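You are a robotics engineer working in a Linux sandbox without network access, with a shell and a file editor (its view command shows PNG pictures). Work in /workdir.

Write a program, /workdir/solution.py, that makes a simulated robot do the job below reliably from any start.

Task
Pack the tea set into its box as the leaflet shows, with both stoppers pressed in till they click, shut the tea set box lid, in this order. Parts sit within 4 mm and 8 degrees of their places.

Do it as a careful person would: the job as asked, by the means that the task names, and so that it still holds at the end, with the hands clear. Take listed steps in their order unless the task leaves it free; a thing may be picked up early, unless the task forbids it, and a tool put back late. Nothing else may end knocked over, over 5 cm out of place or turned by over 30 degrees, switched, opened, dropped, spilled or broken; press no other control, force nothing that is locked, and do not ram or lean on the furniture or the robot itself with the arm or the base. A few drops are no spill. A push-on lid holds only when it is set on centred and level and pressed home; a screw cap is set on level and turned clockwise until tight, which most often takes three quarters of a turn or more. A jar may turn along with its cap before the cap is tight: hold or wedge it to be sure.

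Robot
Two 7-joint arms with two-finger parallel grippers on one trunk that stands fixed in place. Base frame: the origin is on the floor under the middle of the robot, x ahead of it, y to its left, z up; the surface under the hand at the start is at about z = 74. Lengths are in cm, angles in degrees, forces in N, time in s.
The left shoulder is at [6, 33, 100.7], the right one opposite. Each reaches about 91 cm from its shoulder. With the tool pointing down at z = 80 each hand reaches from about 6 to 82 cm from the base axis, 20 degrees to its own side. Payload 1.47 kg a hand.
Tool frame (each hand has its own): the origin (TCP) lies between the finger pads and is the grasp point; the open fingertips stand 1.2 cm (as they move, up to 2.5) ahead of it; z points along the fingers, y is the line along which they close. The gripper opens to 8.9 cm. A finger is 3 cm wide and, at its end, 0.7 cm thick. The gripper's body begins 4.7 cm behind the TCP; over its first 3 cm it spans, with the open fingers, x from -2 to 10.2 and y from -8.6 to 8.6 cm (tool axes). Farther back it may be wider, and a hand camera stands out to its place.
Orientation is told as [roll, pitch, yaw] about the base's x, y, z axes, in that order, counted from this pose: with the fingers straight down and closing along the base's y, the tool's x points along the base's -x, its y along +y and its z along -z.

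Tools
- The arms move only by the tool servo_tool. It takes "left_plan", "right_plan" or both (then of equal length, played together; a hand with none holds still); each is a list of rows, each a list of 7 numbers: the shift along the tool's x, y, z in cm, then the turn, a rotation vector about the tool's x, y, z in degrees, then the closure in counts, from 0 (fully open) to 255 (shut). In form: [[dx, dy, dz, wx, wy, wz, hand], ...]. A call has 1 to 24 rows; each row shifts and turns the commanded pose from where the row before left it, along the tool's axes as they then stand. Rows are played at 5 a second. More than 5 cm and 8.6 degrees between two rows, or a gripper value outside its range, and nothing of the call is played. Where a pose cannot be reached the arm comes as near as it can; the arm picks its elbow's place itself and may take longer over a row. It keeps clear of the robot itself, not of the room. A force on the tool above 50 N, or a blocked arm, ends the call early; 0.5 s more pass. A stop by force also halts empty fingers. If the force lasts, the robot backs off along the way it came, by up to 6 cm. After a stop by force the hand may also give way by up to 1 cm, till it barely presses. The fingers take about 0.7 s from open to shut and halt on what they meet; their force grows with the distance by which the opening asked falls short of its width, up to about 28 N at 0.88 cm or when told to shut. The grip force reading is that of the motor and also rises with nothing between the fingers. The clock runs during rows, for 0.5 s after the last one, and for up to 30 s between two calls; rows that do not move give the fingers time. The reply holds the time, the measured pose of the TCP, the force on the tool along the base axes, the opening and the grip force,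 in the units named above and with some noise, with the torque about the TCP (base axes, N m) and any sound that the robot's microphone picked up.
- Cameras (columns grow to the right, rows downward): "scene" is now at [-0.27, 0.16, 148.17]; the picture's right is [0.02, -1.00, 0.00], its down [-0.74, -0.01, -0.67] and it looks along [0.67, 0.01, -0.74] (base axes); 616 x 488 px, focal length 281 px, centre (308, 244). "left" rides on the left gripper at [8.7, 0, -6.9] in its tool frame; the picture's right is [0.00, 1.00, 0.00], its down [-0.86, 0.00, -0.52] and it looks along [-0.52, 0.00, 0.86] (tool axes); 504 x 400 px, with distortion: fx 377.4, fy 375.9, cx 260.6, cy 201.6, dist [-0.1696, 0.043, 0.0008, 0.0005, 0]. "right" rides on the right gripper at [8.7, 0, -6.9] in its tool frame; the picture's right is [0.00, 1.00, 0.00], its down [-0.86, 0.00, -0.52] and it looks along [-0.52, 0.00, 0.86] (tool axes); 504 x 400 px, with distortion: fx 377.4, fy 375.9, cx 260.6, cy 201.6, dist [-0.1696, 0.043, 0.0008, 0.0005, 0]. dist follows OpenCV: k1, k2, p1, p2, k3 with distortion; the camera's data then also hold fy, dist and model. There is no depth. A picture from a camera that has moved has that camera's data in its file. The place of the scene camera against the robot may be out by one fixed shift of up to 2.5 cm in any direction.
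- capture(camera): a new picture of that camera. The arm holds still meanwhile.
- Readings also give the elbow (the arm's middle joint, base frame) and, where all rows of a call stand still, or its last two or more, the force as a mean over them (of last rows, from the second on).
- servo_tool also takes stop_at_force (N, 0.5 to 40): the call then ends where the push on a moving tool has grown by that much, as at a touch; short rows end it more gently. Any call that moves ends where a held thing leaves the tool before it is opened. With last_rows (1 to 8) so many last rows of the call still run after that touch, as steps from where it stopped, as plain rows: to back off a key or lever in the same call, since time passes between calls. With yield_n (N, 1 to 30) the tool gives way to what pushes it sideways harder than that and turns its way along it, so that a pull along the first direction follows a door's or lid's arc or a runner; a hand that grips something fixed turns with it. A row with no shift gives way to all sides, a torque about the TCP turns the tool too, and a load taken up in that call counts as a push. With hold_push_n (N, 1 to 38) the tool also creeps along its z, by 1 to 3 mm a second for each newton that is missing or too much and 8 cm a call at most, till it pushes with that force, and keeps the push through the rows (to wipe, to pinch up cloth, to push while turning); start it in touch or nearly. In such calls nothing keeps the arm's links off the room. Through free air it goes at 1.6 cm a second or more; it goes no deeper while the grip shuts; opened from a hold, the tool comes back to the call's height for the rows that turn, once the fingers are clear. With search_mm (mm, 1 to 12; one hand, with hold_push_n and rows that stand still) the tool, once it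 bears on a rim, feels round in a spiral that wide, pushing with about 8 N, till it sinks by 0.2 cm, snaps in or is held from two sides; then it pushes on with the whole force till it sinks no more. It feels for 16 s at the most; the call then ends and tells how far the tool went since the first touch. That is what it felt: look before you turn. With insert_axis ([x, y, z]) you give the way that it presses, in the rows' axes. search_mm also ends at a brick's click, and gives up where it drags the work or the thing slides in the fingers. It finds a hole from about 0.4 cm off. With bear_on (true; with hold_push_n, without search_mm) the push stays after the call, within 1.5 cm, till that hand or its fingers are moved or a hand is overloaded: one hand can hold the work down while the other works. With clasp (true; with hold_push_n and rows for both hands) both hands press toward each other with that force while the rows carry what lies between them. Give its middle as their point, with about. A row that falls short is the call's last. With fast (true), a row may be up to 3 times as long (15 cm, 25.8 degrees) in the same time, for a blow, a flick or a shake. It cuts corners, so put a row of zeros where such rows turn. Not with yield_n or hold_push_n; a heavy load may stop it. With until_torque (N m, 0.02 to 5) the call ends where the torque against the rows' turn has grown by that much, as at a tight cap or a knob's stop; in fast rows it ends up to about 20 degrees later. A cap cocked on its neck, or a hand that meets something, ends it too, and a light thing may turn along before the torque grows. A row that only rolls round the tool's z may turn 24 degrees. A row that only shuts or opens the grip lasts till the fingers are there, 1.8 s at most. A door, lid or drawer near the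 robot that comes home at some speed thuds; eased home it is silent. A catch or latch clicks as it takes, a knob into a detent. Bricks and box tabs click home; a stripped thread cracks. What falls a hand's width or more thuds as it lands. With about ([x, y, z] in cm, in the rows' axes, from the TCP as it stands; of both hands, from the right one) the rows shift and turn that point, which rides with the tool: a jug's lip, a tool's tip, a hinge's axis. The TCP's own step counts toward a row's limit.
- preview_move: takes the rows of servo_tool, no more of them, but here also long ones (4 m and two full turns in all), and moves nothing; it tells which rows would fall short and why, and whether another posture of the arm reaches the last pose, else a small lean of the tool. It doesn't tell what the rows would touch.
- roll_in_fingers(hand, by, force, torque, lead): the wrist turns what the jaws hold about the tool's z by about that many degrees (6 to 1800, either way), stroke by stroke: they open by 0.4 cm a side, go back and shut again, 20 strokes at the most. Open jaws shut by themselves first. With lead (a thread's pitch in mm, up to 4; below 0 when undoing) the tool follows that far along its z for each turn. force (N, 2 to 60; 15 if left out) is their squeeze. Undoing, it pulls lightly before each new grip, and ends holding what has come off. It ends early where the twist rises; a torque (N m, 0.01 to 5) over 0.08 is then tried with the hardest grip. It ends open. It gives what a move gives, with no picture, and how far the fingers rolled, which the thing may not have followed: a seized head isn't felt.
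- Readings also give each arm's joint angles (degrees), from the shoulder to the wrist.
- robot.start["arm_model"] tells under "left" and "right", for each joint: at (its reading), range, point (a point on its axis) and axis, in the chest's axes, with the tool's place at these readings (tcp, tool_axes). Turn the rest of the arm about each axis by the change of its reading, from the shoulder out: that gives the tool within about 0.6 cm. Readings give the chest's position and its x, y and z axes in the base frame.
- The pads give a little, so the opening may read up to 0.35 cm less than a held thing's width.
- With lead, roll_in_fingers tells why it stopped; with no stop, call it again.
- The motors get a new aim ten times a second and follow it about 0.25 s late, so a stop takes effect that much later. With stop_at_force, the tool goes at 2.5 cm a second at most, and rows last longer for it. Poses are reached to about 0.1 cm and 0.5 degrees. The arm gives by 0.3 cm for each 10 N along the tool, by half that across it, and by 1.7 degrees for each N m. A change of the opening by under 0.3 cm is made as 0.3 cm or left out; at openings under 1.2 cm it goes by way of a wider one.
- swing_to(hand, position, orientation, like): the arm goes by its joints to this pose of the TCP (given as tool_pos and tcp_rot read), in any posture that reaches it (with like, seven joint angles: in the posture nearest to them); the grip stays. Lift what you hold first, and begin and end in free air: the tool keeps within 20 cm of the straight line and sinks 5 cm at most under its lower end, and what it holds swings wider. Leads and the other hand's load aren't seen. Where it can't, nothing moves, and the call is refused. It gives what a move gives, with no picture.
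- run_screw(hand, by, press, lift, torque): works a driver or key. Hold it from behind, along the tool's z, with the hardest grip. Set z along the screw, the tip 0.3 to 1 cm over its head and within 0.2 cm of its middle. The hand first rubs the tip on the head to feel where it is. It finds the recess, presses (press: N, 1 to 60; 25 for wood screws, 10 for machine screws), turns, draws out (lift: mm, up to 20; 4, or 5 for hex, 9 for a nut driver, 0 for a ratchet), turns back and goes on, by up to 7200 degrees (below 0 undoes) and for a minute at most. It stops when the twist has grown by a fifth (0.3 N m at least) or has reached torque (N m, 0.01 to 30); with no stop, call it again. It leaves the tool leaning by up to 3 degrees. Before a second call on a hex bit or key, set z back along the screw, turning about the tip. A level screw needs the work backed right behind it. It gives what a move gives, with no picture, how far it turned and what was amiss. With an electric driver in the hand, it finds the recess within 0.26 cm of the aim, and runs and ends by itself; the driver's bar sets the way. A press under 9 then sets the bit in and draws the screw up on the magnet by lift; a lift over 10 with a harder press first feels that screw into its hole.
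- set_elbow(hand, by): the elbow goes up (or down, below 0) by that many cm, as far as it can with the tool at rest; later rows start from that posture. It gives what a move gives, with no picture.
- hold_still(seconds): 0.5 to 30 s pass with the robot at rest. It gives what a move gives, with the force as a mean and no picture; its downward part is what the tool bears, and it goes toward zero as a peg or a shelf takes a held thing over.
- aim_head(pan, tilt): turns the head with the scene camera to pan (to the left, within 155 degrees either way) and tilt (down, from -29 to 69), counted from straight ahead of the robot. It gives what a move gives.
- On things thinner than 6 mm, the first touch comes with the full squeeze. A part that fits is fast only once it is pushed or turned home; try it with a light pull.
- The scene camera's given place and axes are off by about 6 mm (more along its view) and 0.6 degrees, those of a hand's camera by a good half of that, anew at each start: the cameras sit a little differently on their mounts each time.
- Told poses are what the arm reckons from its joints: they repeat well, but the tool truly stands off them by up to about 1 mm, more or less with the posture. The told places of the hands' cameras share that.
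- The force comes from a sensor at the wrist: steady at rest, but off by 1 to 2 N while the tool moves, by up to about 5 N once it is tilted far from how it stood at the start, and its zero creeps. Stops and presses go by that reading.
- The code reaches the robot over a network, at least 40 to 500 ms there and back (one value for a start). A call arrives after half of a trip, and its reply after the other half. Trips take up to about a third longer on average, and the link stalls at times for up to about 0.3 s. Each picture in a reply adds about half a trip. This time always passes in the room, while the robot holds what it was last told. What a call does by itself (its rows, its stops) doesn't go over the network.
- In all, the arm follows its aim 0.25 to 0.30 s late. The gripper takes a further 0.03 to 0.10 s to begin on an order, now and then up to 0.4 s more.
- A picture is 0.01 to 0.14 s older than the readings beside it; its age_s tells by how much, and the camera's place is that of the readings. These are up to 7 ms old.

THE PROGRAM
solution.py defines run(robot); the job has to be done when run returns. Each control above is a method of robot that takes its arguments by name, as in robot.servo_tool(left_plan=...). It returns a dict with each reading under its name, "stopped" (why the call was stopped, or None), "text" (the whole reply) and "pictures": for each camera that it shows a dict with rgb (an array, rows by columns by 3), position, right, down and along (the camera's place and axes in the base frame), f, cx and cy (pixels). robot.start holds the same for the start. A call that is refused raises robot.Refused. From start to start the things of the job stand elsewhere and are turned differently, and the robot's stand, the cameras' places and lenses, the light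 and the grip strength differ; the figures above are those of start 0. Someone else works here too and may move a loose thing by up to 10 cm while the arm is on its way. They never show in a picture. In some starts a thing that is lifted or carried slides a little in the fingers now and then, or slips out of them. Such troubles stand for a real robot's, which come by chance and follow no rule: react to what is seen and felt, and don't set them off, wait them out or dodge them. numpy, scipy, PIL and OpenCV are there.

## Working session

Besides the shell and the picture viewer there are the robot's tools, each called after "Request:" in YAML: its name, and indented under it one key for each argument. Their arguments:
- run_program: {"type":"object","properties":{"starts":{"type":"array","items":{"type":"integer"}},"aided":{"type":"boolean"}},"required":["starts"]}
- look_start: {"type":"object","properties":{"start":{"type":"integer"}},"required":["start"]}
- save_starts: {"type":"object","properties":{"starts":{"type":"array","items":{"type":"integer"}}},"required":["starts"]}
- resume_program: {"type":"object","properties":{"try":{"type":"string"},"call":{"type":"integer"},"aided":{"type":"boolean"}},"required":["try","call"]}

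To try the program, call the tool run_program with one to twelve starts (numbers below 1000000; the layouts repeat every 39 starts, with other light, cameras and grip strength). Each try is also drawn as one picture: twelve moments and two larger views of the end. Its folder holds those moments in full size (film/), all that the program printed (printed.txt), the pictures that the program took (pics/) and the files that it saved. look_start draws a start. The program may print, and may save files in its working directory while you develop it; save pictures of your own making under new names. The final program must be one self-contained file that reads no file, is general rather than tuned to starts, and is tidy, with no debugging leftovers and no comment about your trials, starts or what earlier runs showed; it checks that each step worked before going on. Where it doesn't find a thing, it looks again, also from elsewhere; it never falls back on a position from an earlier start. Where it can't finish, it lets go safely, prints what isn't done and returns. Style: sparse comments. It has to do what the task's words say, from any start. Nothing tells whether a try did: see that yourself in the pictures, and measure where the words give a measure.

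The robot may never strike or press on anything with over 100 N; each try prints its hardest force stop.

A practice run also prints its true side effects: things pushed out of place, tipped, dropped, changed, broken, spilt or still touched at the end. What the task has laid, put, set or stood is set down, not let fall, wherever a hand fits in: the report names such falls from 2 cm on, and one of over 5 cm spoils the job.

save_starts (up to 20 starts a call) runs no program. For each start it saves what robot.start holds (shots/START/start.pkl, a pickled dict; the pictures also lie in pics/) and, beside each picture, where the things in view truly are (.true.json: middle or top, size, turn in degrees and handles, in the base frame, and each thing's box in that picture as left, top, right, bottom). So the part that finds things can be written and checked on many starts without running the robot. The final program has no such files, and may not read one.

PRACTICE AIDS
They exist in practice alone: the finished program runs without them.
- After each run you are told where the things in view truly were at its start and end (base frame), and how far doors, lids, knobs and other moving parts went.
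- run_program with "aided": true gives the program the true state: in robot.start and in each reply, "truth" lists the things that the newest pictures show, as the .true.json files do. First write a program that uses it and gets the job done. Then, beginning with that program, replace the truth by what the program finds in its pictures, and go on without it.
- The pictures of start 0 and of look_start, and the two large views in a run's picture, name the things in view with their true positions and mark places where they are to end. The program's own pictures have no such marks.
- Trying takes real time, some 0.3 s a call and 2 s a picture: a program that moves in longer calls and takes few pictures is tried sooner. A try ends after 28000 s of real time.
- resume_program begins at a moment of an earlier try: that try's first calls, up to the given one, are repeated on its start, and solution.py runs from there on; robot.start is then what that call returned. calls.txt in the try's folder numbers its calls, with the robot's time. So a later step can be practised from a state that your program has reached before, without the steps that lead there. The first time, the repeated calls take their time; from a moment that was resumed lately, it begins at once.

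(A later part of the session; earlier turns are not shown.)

View /workdir/dev/v.png

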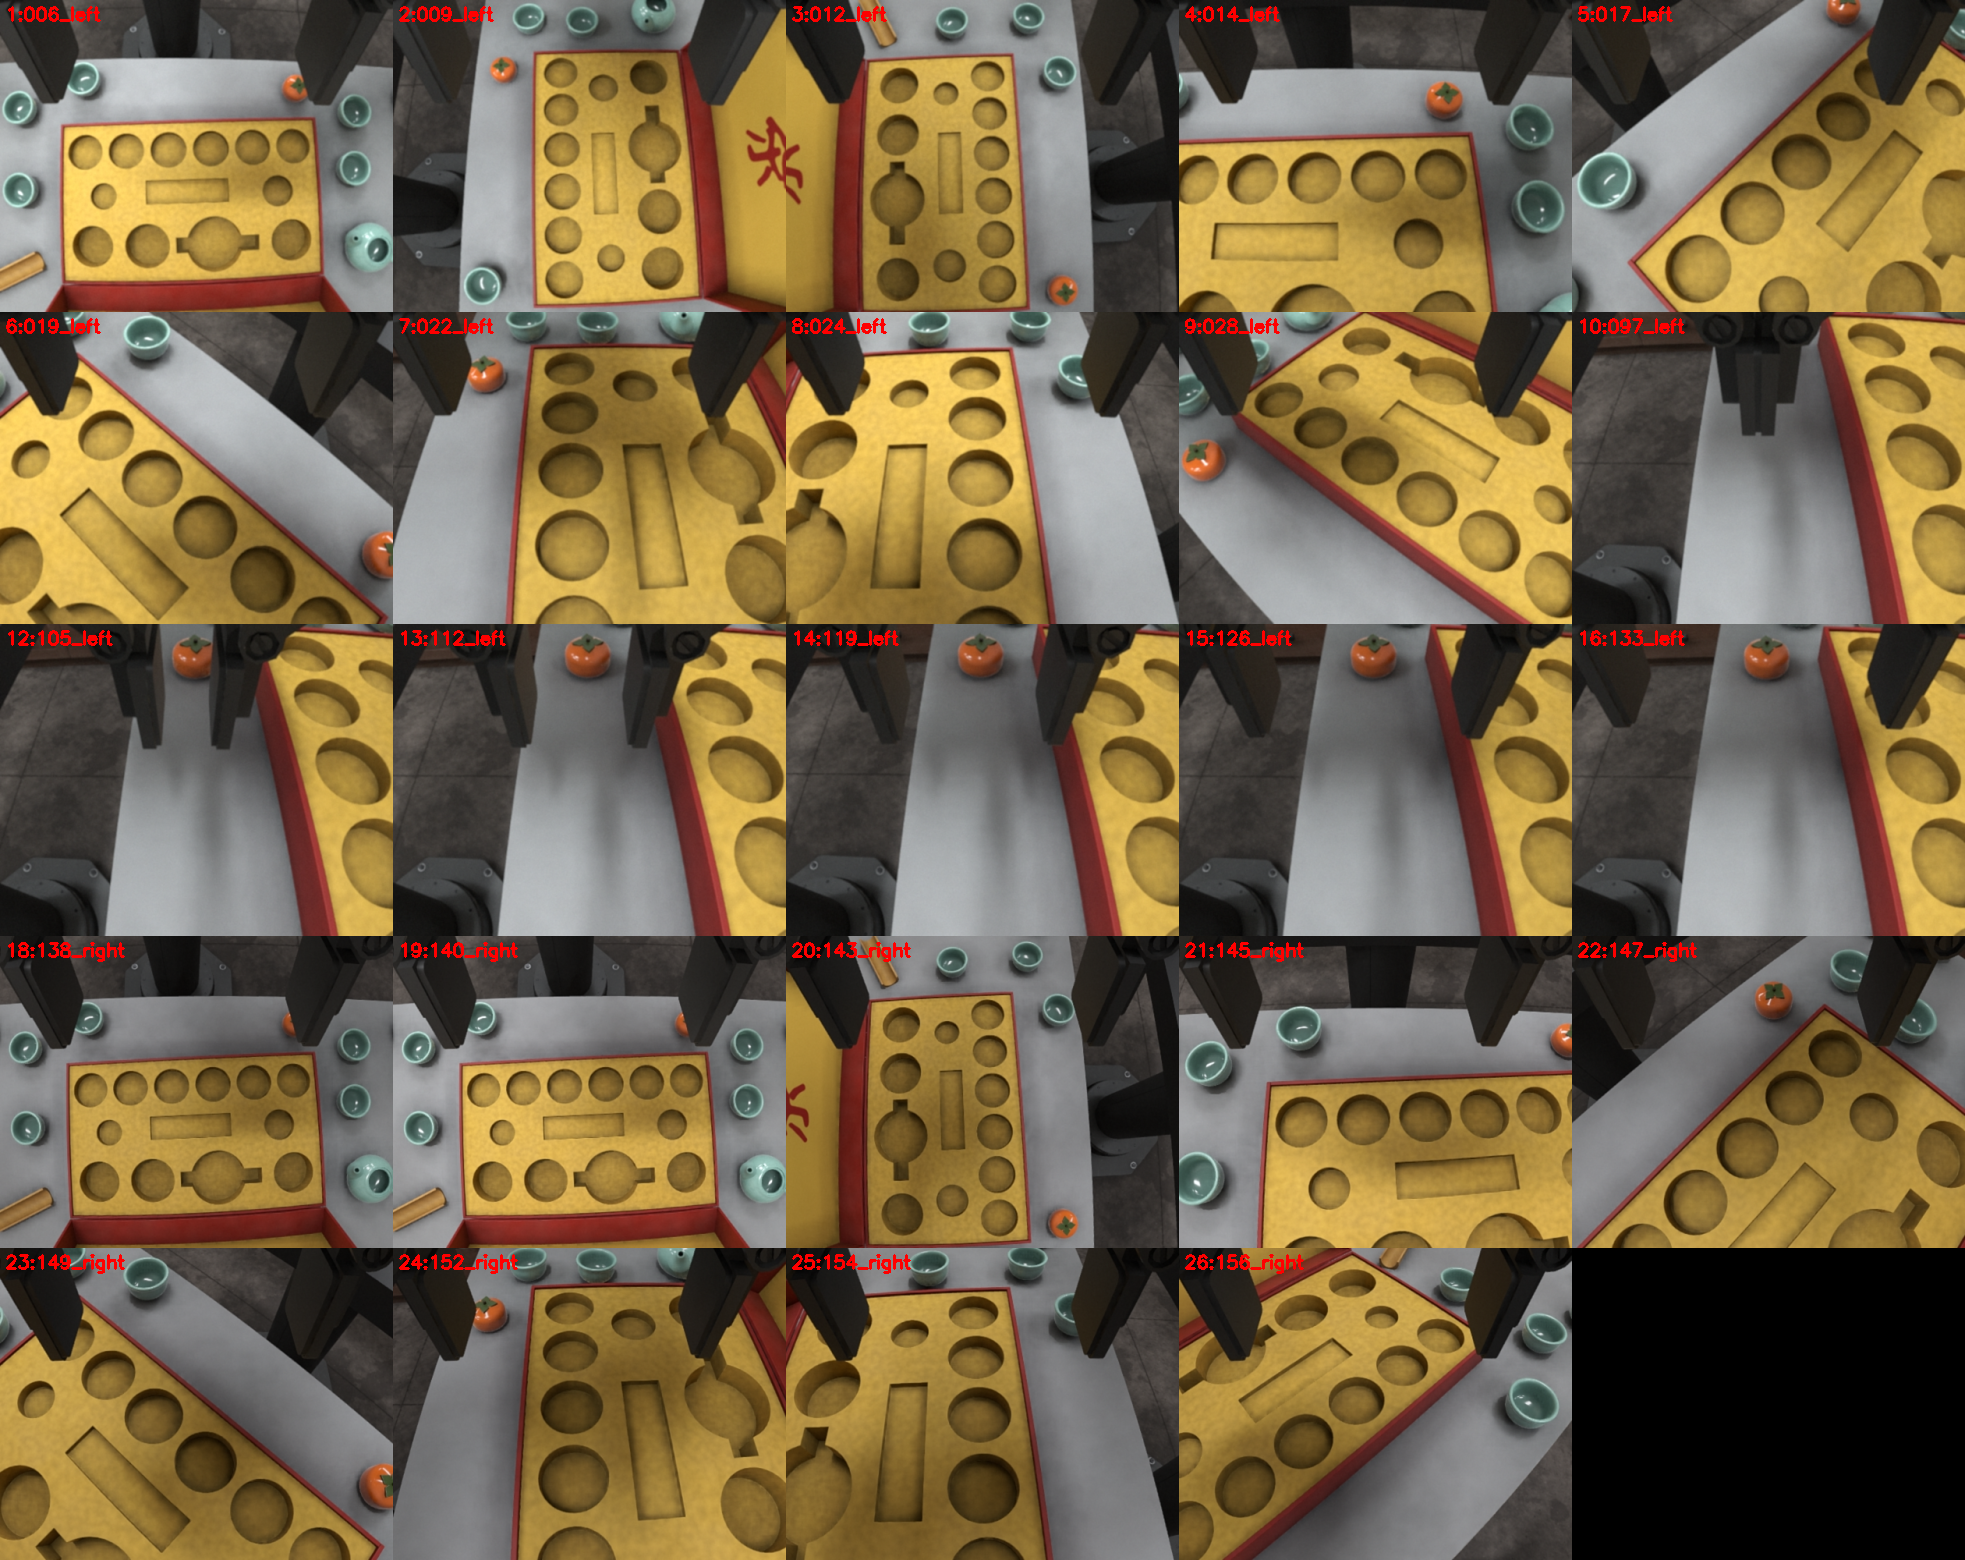

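```bash
cd /workdir/dev; cat > ba.py <<'E'
import pickle,numpy as np,cv2
from cam import *
from scipy.spatial.transform import Rotation as Rot
from scipy.optimize import least_squares
from scipy.ndimage import map_coordinates,gaussian_filter1d
np.set_printoptions(precision=3,suppress=True,linewidth=170)
L=[l for l in pickle.load(open('/workdir/runs/007_start0/log.pkl','rb')) if l[0]=='box']
circ=np.array([[-14.5+5.8*i,-7.03,2.45] for i in range(6)]+[[-13.55,5.95,2.82],[-2.9,5.95,3.7],[6.09,5.95,2.98],[13.55,5.95,2.82],[-11.86,-.87,2.14],[11.9,-.9,1.8]])
rect=np.array([-5.05,6.14,-2.9,.32,-8.96,2.25,4.93,6.97])
def model(circ,rect):
    P=[];N=[]
    for i,(x,y,r) in enumerate(circ):
        a=np.arange(40)*np.pi/20
        if i==7: a=a[np.abs(np.sin(a))>0.4]
        n=np.c_[np.cos(a),np.sin(a)];P.append([x,y]+r*n);N.append(n)
    x0,x1,y0,y1,s0,s1,t0,t1=rect
    def seg(a,b,n,k):
        t=np.linspace(0.1,0.9,k)[:,None];P.append(np.array(a)*(1-t)+np.array(b)*t);N.append(np.tile(n,(k,1)))
    seg((x0,y0),(x1,y0),(0,-1),20);seg((x0,y1),(x1,y1),(0,1),20);seg((x0,y0),(x0,y1),(-1,0),8);seg((x1,y0),(x1,y1),(1,0),8)
    seg((s0,t0),(s0,t1),(-1,0),6);seg((s1,t0),(s1,t1),(1,0),6)
    seg((s0,t0),(-6.8,t0),(0,-1),6);seg((s0,t1),(-6.8,t1),(0,1),6)
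    return np.vstack(P),np.vstack(N)
def corr(c,d):
    k=Cam.__new__(Cam);k.__dict__=dict(c.__dict__);k.p=c.p+c.R@d[:3];k.R=c.R@Rot.from_rotvec(d[3:],degrees=True).as_matrix();return k
cams=[(0 if l[1]=='left' else 1,Cam(l[3])) for l in L]
def world(b,P):
    a=np.radians(b[2]);return np.c_[b[0]+P[:,0]*np.cos(a)-P[:,1]*np.sin(a),b[1]+P[:,0]*np.sin(a)+P[:,1]*np.cos(a),np.full(len(P),b[3])]
def unpack(x): return x[:4],x[4:16].reshape(2,6),x[16:52].reshape(12,3),x[52:60]
x=np.r_[56.5,5.6,-88,77.4,np.zeros(12),circ.ravel(),rect]
x0=x.copy()
for span in (14,8,4,3,3):
    b,D,C,Rc=unpack(x);P,N=model(C,Rc);obs=[]
    for h,c in cams:
        k=corr(c,D[h]);u=k.proj(world(b,P));tg=k.proj(world(b,P+0.01*np.c_[-N[:,1],N[:,0]]))-u
        n=np.c_[tg[:,1],-tg[:,0]];n/=np.linalg.norm(n,axis=1)[:,None];n*=np.sign((n*(k.proj(world(b,P+0.01*N))-u)).sum(1))[:,None]
        t=np.arange(-span-2,span+2.01,.25);S=u[:,None]+n[:,None]*t[:,None]
        im=c.rgb.astype(float);g=im[...,0]+im[...,1]
        v=map_coordinates(g,[S[...,1],S[...,0]],order=1,cval=np.nan)
        d=gaussian_filter1d(v,3,axis=1,order=1)[:,8:-8]*4;ok=np.isfinite(d).all(1);d=np.nan_to_num(d)
        j=d.argmax(1);ok&=(j>0)&(j<d.shape[1]-1)&(d.max(1)>6)&(np.nanmin(v,axis=1)>70)
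        obs.append((ok,u+n*t[8:-8][j][:,None],n))
    def res(x,split=False):
        b,D,C,Rc=unpack(x);P,N=model(C,Rc);W=world(b,P)
        r=[((corr(c,D[h]).proj(W[ok])-o[ok])*n[ok]).sum(1) for (h,c),(ok,o,n) in zip(cams,obs)]
        if split: return r
        pr=np.r_[C[:6,0].mean(),C[:6,1].mean()+7.03,C[0,1]-C[5,1]]*1e3
        return np.r_[np.concatenate(r),pr,(x-x0)[16:]*(30 if span>5 else .1)]
    x=least_squares(res,x,loss='cauchy',f_scale=span/5).x
b,D,C,Rc=unpack(x);print(b,D,C,Rc,sep='\n')
print(np.array([np.median(np.abs(r)) for r in res(x,True)]))
for (h,c),(ok,o,n),l in zip(cams,obs,L):
    P,N=model(C,Rc);k=corr(c,D[h])
    s=least_squares(lambda e:((k.proj(world(b+np.r_[e[:3],e[3]],P[ok]))-o[ok])*n[ok]).sum(1),np.zeros(4),loss='cauchy',f_scale=.5)
    print(h,l[2][l[1]+'_tool_pos'],l[2][l[1]+'_tcp_rot'],s.x,np.median(np.abs(s.fun)).round(2))
pickle.dump((b,D),open('cal0.pkl','wb'))
E
time python3 ba.py
```

```text
[ 56.401   5.55  -87.786  77.139]
[[-0.12   0.063  0.595 -0.338 -0.119 -0.422]
 [-0.329  0.143 -0.265 -0.457  0.424  0.714]]
[[-14.611  -7.032   2.471]
 [ -8.769  -7.028   2.478]
 [ -2.913  -7.03    2.479]
 [  2.929  -7.029   2.478]
 [  8.766  -7.028   2.476]
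 [ 14.599  -7.032   2.475]
 [-13.678   6.032   2.859]
 [ -2.998   6.031   3.777]
 [  6.082   6.042   3.024]
 [ 13.672   6.056   2.864]
 [-11.985  -0.846   2.148]
 [ 11.975  -0.844   1.819]]
[-5.143  6.141 -2.894  0.384 -9.084  2.193  4.978  7.073]
[0.246 0.246 0.245 0.25  0.481 0.264 0.233 0.739 0.229 0.251 0.249 0.76  0.486 1.001 0.484 1.259 0.507 0.769]
0 [49.99, 4.98, 107.96] [-0.4, 24.7, 180.0] [ 0.006 -0.026  0.11   0.008] 0.12
0 [52.01, 4.97, 107.95] [0.1, 19.8, 90.2] [ 0.018 -0.038  0.054  0.001] 0.1
0 [52.06, 5.02, 107.99] [-0.2, 20.0, -90.3] [-0.024 -0.039  0.086 -0.001] 0.12
0 [49.95, 12.95, 95.01] [-0.1, 10.1, -179.9] [ 0.011 -0.014  0.109 -0.042] 0.12
0 [48.01, -1.04, 92.0] [0.1, 9.8, 135.0] [-0.007 -0.048  0.062  0.005] 0.13
0 [48.03, 4.98, 91.99] [-0.1, 10.1, -135.0] [-0.012 -0.043  0.119 -0.028] 0.13
0 [50.04, 4.99, 90.04] [0.1, 0.0, 89.9] [ 0.006 -0.018  0.038  0.024] 0.14
0 [50.03, 4.98, 90.03] [0.1, -0.1, -90.2] [-0.035 -0.088  0.09  -0.015] 0.11
0 [44.98, 5.03, 92.01] [-0.1, 0.1, 40.1] [ 0.014 -0.01   0.021 -0.02 ] 0.13
1 [50.03, 4.93, 108.0] [0.2, 25.0, -179.9] [-0.016  0.028 -0.147 -0.014] 0.12
1 [50.03, 4.93, 108.0] [0.2, 25.0, -179.9] [-0.017  0.02  -0.151 -0.011] 0.1
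1 [52.01, 4.96, 108.04] [-0.1, 20.1, -90.0] [ 0.089  0.089 -0.134  0.019] 0.13
1 [50.01, -3.1, 94.98] [-0.1, 10.0, -179.9] [-0.015  0.058 -0.102 -0.094] 0.19
1 [47.92, 11.02, 91.94] [-0.1, 9.7, 135.0] [-0.04   0.112 -0.126 -0.067] 0.14
1 [47.99, 5.0, 91.97] [0.1, 10.2, -135.1] [-0.002  0.047 -0.064 -0.012] 0.17
1 [49.95, 5.01, 89.96] [0.0, 0.0, 90.1] [-0.025  0.168 -0.131 -0.022] 0.17
1 [49.95, 4.99, 89.97] [0.0, 0.0, -89.9] [ 0.001  0.078 -0.091  0.017] 0.16
1 [44.93, 4.99, 91.97] [0.2, -0.1, -39.9] [ 0.045  0.088 -0.12   0.008] 0.19/workdir/dev/ba.py:40: RuntimeWarning: All-NaN slice encountered
  j=d.argmax(1);ok&=(j>0)&(j<d.shape[1]-1)&(d.max(1)>6)&(np.nanmin(v,axis=1)>70)

real	0m9.190s
user	0m14.540s
sys	0m0.276s
```

```bash
cd /workdir/dev; python3 - <<'E'
s=open('ba.py').read()
s=s.replace("def corr(c,d):\n    k=Cam.__new__(Cam);k.__dict__=dict(c.__dict__);k.p=c.p+c.R@d[:3];k.R=c.R@Rot.from_rotvec(d[3:],degrees=True).as_matrix();return k",
"def corr(c,d):\n    k=Cam.__new__(Cam);k.__dict__=dict(c.__dict__);k.p=c.p+c.R@d[:3]+d[6:9];k.R=c.R@Rot.from_rotvec(d[3:6],degrees=True).as_matrix();k.K=c.K.copy();k.K[0,0]*=1+d[9]/100;k.K[1,1]*=1+d[9]/100;k.K[0,2]+=d[10];k.K[1,2]+=d[11];k.dist=c.dist+np.r_[d[12]/100,0,0,0,0];return k")
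s=s.replace("x[4:16].reshape(2,6),x[16:52].reshape(12,3),x[52:60]","x[4:30].reshape(2,13),x[30:66].reshape(12,3),x[66:74]").replace("np.zeros(12)","np.zeros(26)").replace("(x-x0)[16:]*(30 if span>5 else .1)]","(x-x0)[30:]*(30 if span>5 else .1),D[0,6:9]*100,D[:,9:].ravel()*W_]")
s=s.replace("import pickle","import sys;W_=float(sys.argv[1])\nimport pickle")
open('ba2.py','w').write(s)
E
python3 ba2.py 1000 2>/dev/null; python3 ba2.py 0.1 2>/dev/null
```

```text
[ 56.39    5.5   -87.776  77.341]
[[-0.114  0.208  0.347 -0.196 -0.111 -0.34   0.     0.     0.    -0.    -0.    -0.    -0.   ]
 [-0.245  0.265 -0.483 -0.298  0.202  0.518 -0.003 -0.174  0.045  0.    -0.    -0.    -0.   ]]
[[-14.628  -7.032   2.483]
 [ -8.772  -7.03    2.485]
 [ -2.923  -7.03    2.483]
 [  2.929  -7.029   2.485]
 [  8.775  -7.028   2.485]
 [ 14.62   -7.032   2.482]
 [-13.704   6.063   2.865]
 [ -3.003   6.062   3.784]
 [  6.093   6.063   3.027]
 [ 13.684   6.067   2.865]
 [-12.003  -0.83    2.157]
 [ 11.998  -0.83    1.824]]
[-5.135  6.142 -2.878  0.408 -9.1    2.205  5.009  7.118]
[0.006 0.01  0.008 0.249 0.006 0.244 0.247 0.247 0.251 0.005 0.004 0.004 0.007 0.217 0.247 0.242 0.018 0.005]
0 [49.99, 4.98, 107.96] [-0.4, 24.7, 180.0] [-0.009  0.001  0.022  0.009] 0.11
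0 [52.01, 4.97, 107.95] [0.1, 19.8, 90.2] [ 0.009  0.007 -0.019 -0.02 ] 0.12
0 [52.06, 5.02, 107.99] [-0.2, 20.0, -90.3] [-0.003  0.006  0.005 -0.016] 0.1
0 [49.95, 12.95, 95.01] [-0.1, 10.1, -179.9] [ 0.014 -0.001  0.017 -0.019] 0.12
0 [48.01, -1.04, 92.0] [0.1, 9.8, 135.0] [ 0.001 -0.005  0.006  0.019] 0.1
0 [48.03, 4.98, 91.99] [-0.1, 10.1, -135.0] [ 0.006 -0.009  0.036  0.006] 0.11
0 [50.04, 4.99, 90.04] [0.1, 0.0, 89.9] [ 0.004 -0.006 -0.021  0.027] 0.12
0 [50.03, 4.98, 90.03] [0.1, -0.1, -90.2] [-0.012 -0.015  0.01  -0.005] 0.12
0 [44.98, 5.03, 92.01] [-0.1, 0.1, 40.1] [-0.006  0.011 -0.021 -0.023] 0.13
1 [50.03, 4.93, 108.0] [0.2, 25.0, -179.9] [-0.003  0.009  0.015  0.   ] 0.08
1 [50.03, 4.93, 108.0] [0.2, 25.0, -179.9] [-0.005  0.     0.02   0.002] 0.05
1 [52.01, 4.96, 108.04] [-0.1, 20.1, -90.0] [ 0.003  0.01   0.007 -0.004] 0.08
1 [50.01, -3.1, 94.98] [-0.1, 10.0, -179.9] [ 0.002 -0.     0.03  -0.012] 0.11
1 [47.92, 11.02, 91.94] [-0.1, 9.7, 135.0] [ 0.009 -0.001  0.004 -0.001] 0.12
1 [47.99, 5.0, 91.97] [0.1, 10.2, -135.1] [ 0.001 -0.024  0.044 -0.004] 0.1
1 [49.95, 5.01, 89.96] [0.0, 0.0, 90.1] [-0.003  0.004 -0.022  0.009] 0.13
1 [49.95, 4.99, 89.97] [0.0, 0.0, -89.9] [-0.005  0.004 -0.014 -0.001] 0.13
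1 [44.93, 4.99, 91.97] [0.2, -0.1, -39.9] [-0.002 -0.002 -0.027 -0.001] 0.07
[ 56.39    5.5   -87.784  77.323]
[[-0.118  0.187  0.398 -0.107 -0.262 -0.331  0.     0.    -0.    -0.102 -1.053 -0.768 -0.025]
 [-0.252  0.245 -0.471 -0.21   0.089  0.527 -0.005 -0.173  0.047  0.035 -0.848 -0.731 -0.042]]
[[-14.63   -7.032   2.484]
 [ -8.773  -7.029   2.486]
 [ -2.923  -7.029   2.483]
 [  2.929  -7.029   2.485]
 [  8.775  -7.029   2.484]
 [ 14.622  -7.032   2.482]
 [-13.706   6.068   2.867]
 [ -3.      6.066   3.786]
 [  6.097   6.063   3.026]
 [ 13.688   6.066   2.866]
 [-12.004  -0.828   2.158]
 [ 11.998  -0.833   1.823]]
[-5.133  6.144 -2.878  0.407 -9.1    2.208  5.017  7.122]
[0.006 0.005 0.008 0.247 0.006 0.243 0.246 0.244 0.248 0.004 0.004 0.003 0.007 0.01  0.25  0.247 0.242 0.004]
0 [49.99, 4.98, 107.96] [-0.4, 24.7, 180.0] [-0.01   0.     0.02   0.019] 0.11
0 [52.01, 4.97, 107.95] [0.1, 19.8, 90.2] [ 0.005  0.005 -0.014 -0.   ] 0.07
0 [52.06, 5.02, 107.99] [-0.2, 20.0, -90.3] [ 0.001  0.006  0.    -0.011] 0.08
0 [49.95, 12.95, 95.01] [-0.1, 10.1, -179.9] [ 0.01  -0.003  0.002 -0.027] 0.11
0 [48.01, -1.04, 92.0] [0.1, 9.8, 135.0] [ 0.002 -0.006  0.012  0.025] 0.11
0 [48.03, 4.98, 91.99] [-0.1, 10.1, -135.0] [ 0.006 -0.01   0.022 -0.002] 0.13
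0 [50.04, 4.99, 90.04] [0.1, 0.0, 89.9] [ 0.003 -0.004 -0.014  0.026] 0.12
0 [50.03, 4.98, 90.03] [0.1, -0.1, -90.2] [-0.011 -0.022  0.016 -0.016] 0.11
0 [44.98, 5.03, 92.01] [-0.1, 0.1, 40.1] [-0.007  0.009 -0.017 -0.018] 0.11
1 [50.03, 4.93, 108.0] [0.2, 25.0, -179.9] [-0.005  0.008  0.018 -0.002] 0.08
1 [50.03, 4.93, 108.0] [0.2, 25.0, -179.9] [-0.005 -0.001  0.019 -0.003] 0.05
1 [52.01, 4.96, 108.04] [-0.1, 20.1, -90.0] [ 0.005  0.01   0.004 -0.013] 0.09
1 [50.01, -3.1, 94.98] [-0.1, 10.0, -179.9] [ 0.006 -0.001  0.025  0.001] 0.1
1 [47.92, 11.02, 91.94] [-0.1, 9.7, 135.0] [ 0.008 -0.004  0.003  0.002] 0.12
1 [47.99, 5.0, 91.97] [0.1, 10.2, -135.1] [ 0.001 -0.02   0.03  -0.003] 0.1
1 [49.95, 5.01, 89.96] [0.0, 0.0, 90.1] [-0.005  0.005 -0.01   0.012] 0.13
1 [49.95, 4.99, 89.97] [0.0, 0.0, -89.9] [-0.006  0.003 -0.012 -0.005] 0.12
1 [44.93, 4.99, 91.97] [0.2, -0.1, -39.9] [ 0.003 -0.006 -0.019 -0.006] 0.06
```

```bash
cd /workdir; python3 - <<'E'
import sys;sys.path.insert(0,'dev')
from lay import things
from cam import *
for t in things(24): print(t['name'],t['centre'],t['yaw'])
c=load('shots/24/pics/000_scene')
print(c.at([881-616,621-340+60],76),c.at([1085-616,560-340+60],76))
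import pickle
for s in range(39):
    d=pickle.load(open(f'shots/{s}/start.pkl','rb')); print(s,d['left_tool_pos'],d['right_tool_pos'],d['left_tcp_rot'],d['head pan, tilt'],round(d['pictures']['scene']['f']),round(d['pictures']['left']['f']),d['pictures']['left']['rgb'].shape,d['pictures']['scene']['position'],d['chest position'])
E
sed -n '/^np.set_print/,/^def touch/p' solution.py | head -n -1 > dev/exp_common.py
```

```text
tea set box [62.7, 1.0, 75.8] -85.0
celadon pot [61.3, 31.9, 76.4] -39.0
celadon pot lid [41.8, 6.2, 75.4] 20.0
celadon pitcher [27.0, -11.7, 76.6] -51.0
celadon strainer [59.3, -27.3, 75.2] -121.0
small caddy [48.5, 33.5, 76.5] -21.0
small caddy [35.7, -30.8, 76.5] 80.0
celadon cup [37.4, 25.1, 75.5] 90.0
celadon cup [26.6, 25.4, 75.5] 81.0
celadon cup [26.1, 34.2, 75.5] -108.0
celadon cup [37.7, -19.0, 75.5] 162.0
celadon cup [25.3, -33.3, 75.5] 101.0
celadon cup [33.4, 1.1, 75.5] -112.0
clay tea pet [43.3, 13.6, 75.4] 96.0
clay lid rest [24.5, -1.6, 75.3] -79.0
bamboo scoop [55.8, -44.8, 74.7] -38.0
[26.84502856  9.53606702 76.        ] [ 42.79836914 -45.60779456  76.        ]
0 [32.88, 21.27, 117.0] [37.43, -11.4, 118.69] [0.0, 0.0, 0.0] [0.9, 48.2] 281 377 (400, 504, 3) [ -0.27   0.16 148.17] [0.0, 0.0, 100.7]
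1 [37.12, 12.42, 123.29] [37.2, -27.5, 113.49] [0.0, -0.1, 0.0] [-8.3, 52.4] 285 377 (400, 504, 3) [ -0.94  -1.35 147.45] [-0.02, 0.01, 100.69]
2 [36.2, 14.97, 121.2] [32.78, -21.39, 121.52] [0.0, 0.0, 0.1] [-4.5, 51.8] 283 377 (400, 504, 3) [ -0.79  -0.74 147.54] [0.0, -0.01, 100.69]
3 [36.17, 14.86, 121.99] [36.29, -14.69, 117.54] [0.1, 0.0, -0.1] [0.5, 36.4] 283 377 (400, 504, 3) [1.0200e+00 9.0000e-02 1.5035e+02] [-0.01, -0.01, 100.68]
4 [37.88, 9.77, 116.03] [34.05, -19.3, 120.78] [-0.1, 0.0, -0.1] [-5.7, 44.5] 241 377 (400, 504, 3) [ 1.3000e-01 -1.0300e+00  1.4882e+02] [-0.01, 0.0, 100.69]
5 [34.57, 18.44, 117.45] [38.3, -8.12, 117.03] [0.1, 0.1, 0.0] [6.9, 47.3] 244 377 (400, 504, 3) [ -0.24   1.2  148.3 ] [-0.01, -0.01, 100.69]
6 [36.05, 15.24, 120.16] [36.33, -14.62, 114.48] [0.0, 0.0, 0.0] [0.3, 48.3] 301 377 (400, 504, 3) [-3.0000e-01  6.0000e-02  1.4814e+02] [0.01, -0.01, 100.7]
7 [35.6, 16.43, 114.08] [37.23, -11.86, 119.5] [0.1, 0.0, 0.1] [2.5, 52.6] 311 377 (400, 504, 3) [ -0.89   0.4  147.41] [0.01, -0.02, 100.7]
8 [37.01, 12.76, 123.34] [37.61, -11.0, 123.34] [0.0, 0.0, 0.0] [-2.7, 50.4] 282 377 (400, 504, 3) [ -0.58  -0.46 147.79] [0.02, 0.0, 100.69]
9 [31.95, 22.65, 115.22] [31.92, -2.33, 116.66] [0.0, 0.0, 0.1] [7.9, 48.6] 311 377 (400, 504, 3) [ -0.43   1.36 148.08] [0.01, -0.01, 100.71]
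10 [32.29, 22.15, 123.68] [37.15, -12.4, 113.21] [0.0, 0.0, 0.1] [0.5, 47.2] 243 377 (400, 504, 3) [-1.5000e-01  9.0000e-02  1.4833e+02] [-0.02, 0.0, 100.72]
11 [33.62, 20.0, 113.4] [36.73, -13.54, 118.87] [-0.1, 0.0, 0.0] [2.4, 46.5] 258 377 (400, 504, 3) [-8.0000e-02  4.2000e-01  1.4845e+02] [0.01, 0.01, 100.7]
12 [31.62, 5.23, 122.11] [34.39, -18.75, 115.23] [0.0, 0.0, 0.0] [-9.7, 49.2] 252 377 (400, 504, 3) [ -0.54  -1.65 147.99] [-0.0, -0.02, 100.7]
13 [36.54, 13.95, 121.35] [34.79, -17.96, 115.09] [0.0, 0.0, 0.0] [-5.7, 48.1] 250 377 (400, 504, 3) [ -0.32  -0.98 148.18] [0.0, 0.02, 100.69]
14 [31.17, 23.67, 114.82] [31.96, -2.08, 121.39] [0.0, 0.0, 0.0] [4.6, 46.7] 257 377 (400, 504, 3) [-1.2000e-01  8.1000e-01  1.4843e+02] [-0.01, 0.01, 100.7]
15 [32.29, 22.25, 116.96] [36.97, -12.89, 121.43] [0.0, -0.1, 0.0] [3.0, 52.3] 307 377 (400, 504, 3) [ -0.84   0.48 147.47] [0.0, -0.01, 100.71]
16 [35.11, 17.47, 118.13] [34.65, -18.39, 119.32] [0.0, 0.0, 0.1] [1.1, 50.1] 260 377 (400, 504, 3) [ -0.53   0.18 147.83] [-0.03, 0.01, 100.72]
17 [35.32, 16.93, 115.38] [38.07, -9.2, 122.78] [0.0, 0.1, 0.0] [4.0, 49.8] 272 377 (400, 504, 3) [ -0.5    0.68 147.89] [-0.0, -0.01, 100.69]
18 [36.27, 14.83, 118.65] [37.06, -12.61, 115.32] [0.0, 0.0, 0.0] [6.1, 49.7] 300 377 (400, 504, 3) [ -0.52   1.03 147.9 ] [0.01, -0.01, 100.71]
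19 [41.37, 20.7, 115.15] [38.55, -7.15, 118.09] [0.1, 0.0, -0.1] [2.3, 48.9] 267 377 (400, 504, 3) [ -0.38   0.39 148.03] [-0.01, -0.0, 100.7]
20 [33.95, 19.43, 119.25] [36.52, -14.11, 118.37] [-0.1, -0.2, -0.1] [3.1, 47.7] 276 377 (400, 504, 3) [ -0.23   0.54 148.25] [-0.0, 0.01, 100.71]
21 [32.21, 22.3, 117.69] [37.96, -9.88, 116.16] [0.0, 0.0, 0.0] [-0.8, 52.7] 294 377 (400, 504, 3) [-9.000e-01 -1.300e-01  1.474e+02] [0.0, -0.0, 100.69]
22 [38.39, 7.66, 121.64] [35.77, -29.36, 114.69] [0.0, 0.0, 0.0] [-11.6, 51.9] 284 377 (400, 504, 3) [ -0.96  -1.89 147.53] [0.02, 0.01, 100.7]
23 [33.44, 20.37, 121.21] [36.08, -15.16, 123.75] [-0.1, 0.0, 0.0] [6.4, 51.8] 249 377 (400, 504, 3) [ -0.81   1.06 147.56] [-0.0, 0.02, 100.7]
24 [35.91, 15.46, 114.93] [37.07, -12.7, 119.5] [0.1, 0.0, -0.1] [-1.3, 51.4] 303 377 (400, 504, 3) [ -0.71  -0.21 147.62] [0.0, 0.01, 100.69]
25 [35.68, 16.11, 115.24] [37.32, -11.76, 121.37] [0.0, 0.0, 0.0] [2.3, 46.7] 254 377 (400, 504, 3) [-9.0000e-02  3.9000e-01  1.4843e+02] [0.01, 0.02, 100.69]
26 [36.1, 15.13, 121.81] [35.99, -15.48, 121.37] [0.0, 0.0, 0.1] [1.5, 45.9] 270 377 (400, 504, 3) [  0.     0.27 148.55] [-0.01, 0.01, 100.72]
27 [35.54, 16.42, 118.25] [37.01, -12.69, 116.62] [0.0, 0.0, 0.1] [7.6, 54.3] 311 377 (400, 504, 3) [ -1.2    1.2  147.15] [0.0, -0.0, 100.7]
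28 [38.27, 8.27, 119.79] [33.58, -20.15, 121.52] [0.0, 0.0, 0.1] [-13.3, 52.6] 270 377 (400, 504, 3) [ -1.12  -2.15 147.42] [0.0, 0.01, 100.7]
29 [36.95, 13.01, 115.94] [36.78, -13.48, 120.05] [0.0, 0.0, 0.0] [-5.6, 49.7] 247 377 (400, 504, 3) [ -0.52  -0.94 147.9 ] [-0.01, -0.0, 100.72]
30 [37.08, 12.66, 119.5] [34.23, -19.03, 113.23] [0.0, 0.0, 0.1] [-2.8, 46.5] 284 377 (400, 504, 3) [-8.0000e-02 -5.0000e-01  1.4845e+02] [0.0, -0.01, 100.71]
31 [33.99, 19.43, 114.02] [31.68, -4.65, 117.79] [0.0, 0.0, 0.0] [2.0, 54.3] 232 377 (400, 504, 3) [ -1.13   0.33 147.14] [-0.0, -0.0, 100.71]
32 [34.86, 17.93, 114.9] [37.53, -11.02, 121.3] [0.1, 0.1, 0.0] [9.1, 50.6] 258 377 (400, 504, 3) [ -0.72   1.52 147.75] [0.01, 0.02, 100.7]
33 [37.44, 11.51, 118.73] [33.66, -20.07, 123.25] [0.0, 0.0, 0.1] [-8.2, 47.8] 239 377 (400, 504, 3) [ -0.32  -1.42 148.24] [-0.02, -0.02, 100.69]
34 [33.72, 19.89, 115.57] [37.89, -9.83, 121.83] [0.0, 0.3, 0.1] [8.3, 50.1] 244 377 (400, 504, 3) [ -0.63   1.41 147.82] [-0.0, 0.01, 100.68]
35 [33.71, 19.86, 114.77] [38.63, -6.51, 116.76] [0.1, -0.2, -0.1] [8.9, 49.7] 256 377 (400, 504, 3) [ -0.6   1.5 147.9] [0.0, -0.0, 100.69]
36 [29.69, 25.46, 123.14] [39.05, -2.54, 118.28] [-0.1, 0.1, 0.1] [6.0, 47.0] 313 377 (400, 504, 3) [ -0.18   1.05 148.37] [-0.01, 0.01, 100.71]
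37 [33.97, 19.53, 116.1] [38.5, -6.83, 121.49] [0.0, 0.0, 0.1] [1.6, 43.7] 244 377 (400, 504, 3) [  0.25   0.29 148.96] [0.01, -0.0, 100.71]
38 [38.37, 7.74, 116.31] [34.6, -18.35, 114.42] [0.0, 0.0, 0.1] [-6.2, 47.5] 252 377 (400, 504, 3) [ -0.24  -1.07 148.29] [0.01, -0.02, 100.71]
```

```bash
cd /workdir; cat dev/k0.py dev/lib0.py dev/exp_common.py > solution.py; cat >> solution.py <<'E'
TIP=lambda w:np.interp(w,[0,1.88,3.68,5.4,7.2,8.88],[2.45,2.52,2.45,2.21,1.8,1.21])
CNT=lambda w:float(np.clip(255*(1-w/8.88),0,255))
def view(b,K,o,tgt,d,yaw,tilt,tag):
    R=tool_rot(yaw,tilt); cam=np.array(tgt)-R@np.array([-.517,0,.856])*d
    swing(b,K,o,cam-R@np.array([8.7,0,-6.9]),yaw,tilt); cap(b,o,tag)
def run(robot):
    b=B(robot); K={h:Kin(robot.start,h) for h in ('left','right')}
    swing(b,K,'right',[35,-45,115],180)
    swing(b,K,'left',[35,35,115],180)
    # hand views
    swing(b,K,'left',[48,8,95],-90)
    for g in (0,150,255):
        b.move('left',[48,8,95],tool_rot(-90),grip=g);b.move('left',[48,8,95],tool_rot(-90),grip=g)
        view(b,K,'right',[48,8,100],30,90,-59,'hand_x%d'%g)
    swing(b,K,'left',[48,8,95],180);b.move('left',[48,8,95],tool_rot(180),grip=0)
    view(b,K,'right',[48,8,100],32,90,-59,'hand_y')
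    view(b,K,'right',[44,10,112],42,90,-59,'arm_y')
    view(b,K,'right',[48,8,95],22,90,-59,'finger_y')
    jobs=[('left','pot',(61.3,31.9),-39,7.2,2.3),('left','potlid',(41.8,6.2),180,4.0,0.4),('left','caddy',(48.5,33.5),180,5.5,2.9),('left','pet',(43.3,13.6),135,4.1,1.0),('left','stopper',(26.85,9.5),-90,4.1,1.2),
      ('right','pitcher',(27,-11.7),129,5.3,3.9),('right','strainer',(59.3,-27.3),180,5.9,1.4),('right','cup',(37.7,-19),180,5.1,1.8),('right','rest',(24.5,-1.6),180,3.4,1.4),('right','scoop',(55.8,-44.8),142,3.0,.75)]
    last=None
    for h,name,xy,yaw,w,zt in jobs:
        sg=1 if h=='left' else -1; o='right' if h=='left' else 'left'
        if last!=h:
            if last: swing(b,K,h,[35,45*sg,115],180); swing(b,K,o,[35,-45*sg,115],180)
            last=h
            view(b,K,o,[45,6*sg,96],24,90*sg,-59,'pre')
        if name=='pot': yaw=141
        R=swing(b,K,h,[*xy,88],yaw)
        z=74+zt+TIP(w)
        b.move(h,[*xy,z+5],R,grip=CNT(min(8.88,w+2))); cap(b,h,'above '+name)
        b.move(h,[*xy,z],R,step=1,stop_at_force=5); show(b,h,'down')
        b.move(h,[*xy,z],R,grip=CNT(w-1)); show(b,h,'grip');print(b.st[h+'_grip_force']); pz=b.pose(h)[0]
        b.move(h,[*xy,90],R);cap(b,h,'held '+name); show(b,h,'lifted')
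        swing(b,K,h,[45,6*sg,97],-90*sg); show(b,h,'shown')
        LOG.append(('holder',h,b.st,None))
        view(b,K,o,[45,6*sg,96],17,90*sg,-59,'side '+name)
        swing(b,K,h,[*xy,90],yaw)
        b.move(h,[*xy,z+1],R); b.move(h,[*xy,z-.3],R,step=.2,stop_at_force=3); show(b,h,'set')
        b.move(h,b.pose(h)[0],R,grip=CNT(min(8.88,w+1.5))); b.move(h,[*xy,88],R)
        pickle.dump(LOG,open('log.pkl','wb'))
E
```

```text
(no output)
```

Request:
run_program:
  starts: [24]

```text
start 24: the program ran to its end; ended at 300 s after 179 calls; force stops 0; side effects: none; picture: runs/008_start24/film.png
truly, at the start (base frame, cm): tea set box middle [62.7, 1.0, 75.8], turned -85.0 degrees; celadon pot middle [61.3, 31.9, 76.4], turned -39.0 degrees; celadon pot lid middle [41.8, 6.2, 75.4], turned 20.0 degrees; celadon pitcher middle [27.0, -11.7, 76.6], turned -51.0 degrees; celadon strainer middle [59.3, -27.3, 75.2], turned -121.0 degrees; small caddy middle [48.5, 33.5, 76.5], turned -21.0 degrees; small caddy middle [35.7, -30.8, 76.5], turned 80.0 degrees; celadon cup middle [37.4, 25.1, 75.5], turned 90.0 degrees; celadon cup middle [26.6, 25.4, 75.5], turned 81.0 degrees; celadon cup middle [26.1, 34.2, 75.5], turned -108.0 degrees; celadon cup middle [37.7, -19.0, 75.5], turned 162.0 degrees; celadon cup middle [25.3, -33.3, 75.5], turned 101.0 degrees; celadon cup middle [33.4, 1.1, 75.5], turned -112.0 degrees; clay tea pet middle [43.3, 13.6, 75.4], turned 96.0 degrees; clay lid rest middle [24.5, -1.6, 75.3], turned -79.0 degrees; bamboo scoop middle [55.8, -44.8, 74.7], turned -38.0 degrees
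truly, at the end (base frame, cm): tea set box middle [62.7, 1.0, 75.8], turned -85.0 degrees; celadon pot middle [61.6, 32.1, 76.4], turned -38.0 degrees; celadon pot lid middle [33.1, 11.0, 75.4], turned 19.0 degrees; celadon pitcher middle [26.9, -11.6, 76.6], turned -52.0 degrees; celadon strainer middle [59.3, -27.3, 75.2], turned -121.0 degrees; small caddy middle [48.5, 33.6, 76.5], turned -21.0 degrees; small caddy middle [35.7, -30.8, 76.5], turned 80.0 degrees; celadon cup middle [37.4, 25.1, 75.5], turned 90.0 degrees; celadon cup middle [26.6, 25.4, 75.5], turned 81.0 degrees; celadon cup middle [26.1, 34.2, 75.5], turned -108.0 degrees; celadon cup middle [37.8, -19.0, 75.5], turned 163.0 degrees; celadon cup middle [25.3, -33.3, 75.5], turned 101.0 degrees; celadon cup middle [33.4, 1.1, 75.5], turned -112.0 degrees; clay tea pet middle [43.3, 13.7, 75.4], turned 95.0 degrees; clay lid rest middle [24.6, -1.6, 75.3], turned -80.0 degrees; bamboo scoop middle [55.7, -44.8, 74.7], turned -38.0 degrees
7] [14.2, -4.6, 7.5, 132.2, 75.6, 55.9, 63.1] [-0.5, 0.7, 0.2] 5.63 None
want [24.5, -1.6, 90] 180 0 [ 59.48 -15.19  -0.   144.42  -0.01  50.77  59.5 ] [0.]
got 268.1 [24.44, -1.63, 89.99] [-0.2, -0.1, -179.9] [56.9, -15.3, 2.5, 144.6, 1.0, 50.5, 58.6] [-0.3, -0.1, 0.1] 3.08 None
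STOP stopped in row 7 (right hand): the force on the tool changed by as much as was asked; the commanded pose now lies on the row's line, as far along as the tool got
set 271.7 [24.57, -1.6, 77.94] [0.0, 0.1, 179.9] [55.5, 2.6, 3.9, 150.7, -0.7, 26.6, 60.1] [-0.2, -0.1, 0.9] 3.08 stopped in row 7 (right hand): the force on the tool changed by as much as was asked; the commanded pose now lies on the row's line, as far along as the tool got
want [55.8, -44.8, 88] 142 0 [-13.37  13.49  -0.   115.03  -0.01  51.47  24.65] [0.]
got 277.2 [55.84, -44.92, 88.0] [-0.1, -0.3, 142.1] [-13.1, 13.8, -0.4, 114.6, 0.4, 51.9, 24.1] [0.5, -0.2, -0.3] 4.93 None
down 281.9 [55.8, -44.84, 77.16] [0.0, 0.1, 141.6] [-12.7, 25.1, -0.7, 119.0, 0.5, 35.8, 24.6] [0.0, -0.2, 0.1] 4.93 None
grip 283.5 [55.77, -44.75, 77.27] [0.0, 0.1, 142.1] [-12.6, 24.9, -0.6, 119.1, 0.5, 36.0, 24.3] [0.0, -0.1, 0.2] 2.97 None
23.8
lifted 284.9 [55.76, -44.8, 89.96] [0.0, 0.0, 142.1] [-12.3, 11.9, -1.1, 113.7, 0.3, 54.4, 24.3] [0.1, -0.2, -0.3] 2.97 None
want [45, -6, 97] 90 0 [ 34.68   0.83  -0.   115.46  -0.01  63.7  124.7 ] [0.]
got 288.4 [44.99, -5.97, 97.03] [0.1, 0.1, 90.0] [18.2, 1.0, 16.6, 115.3, -0.3, 63.9, 125.0] [-0.2, -0.2, -0.1] 2.97 None
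shown 288.4 [44.99, -5.97, 97.03] [0.1, 0.1, 90.0] [18.2, 1.0, 16.6, 115.3, -0.3, 63.9, 125.0] [-0.2, -0.2, -0.1] 2.97 None
want [45.    0.6  99.86] -90 -59 [ 22.05  -4.55  -0.05 132.21  75.08  55.33  63.19] [0.]
got 289.6 [45.0, 0.59, 99.9] [-0.2, -59.1, -89.7] [14.2, -4.6, 7.5, 132.2, 75.6, 55.9, 63.1] [-0.7, 0.4, -0.1] 5.63 None
want [55.8, -44.8, 90] 142 0 [-13.37  11.91  -0.   113.61  -0.01  54.48  24.65] [0.]
got 293.2 [55.79, -44.84, 90.04] [-0.3, 0.0, 141.9] [-10.8, 11.8, -2.9, 113.7, 1.0, 54.3, 23.9] [-0.3, -0.2, 0.8] 2.97 None
STOP stopped in row 7 (right hand): the force on the tool changed by as much as was asked; the commanded pose now lies on the row's line, as far along as the tool got
set 296.9 [55.62, -44.78, 77.21] [-0.1, -0.1, 141.9] [-13.2, 24.8, -0.2, 119.3, 0.3, 36.0, 24.4] [0.1, -0.1, 0.3] 2.97 stopped in row 7 (right hand): the force on the tool changed by as much as was asked; the commanded pose now lies on the row's line, as far along as the tool got
```

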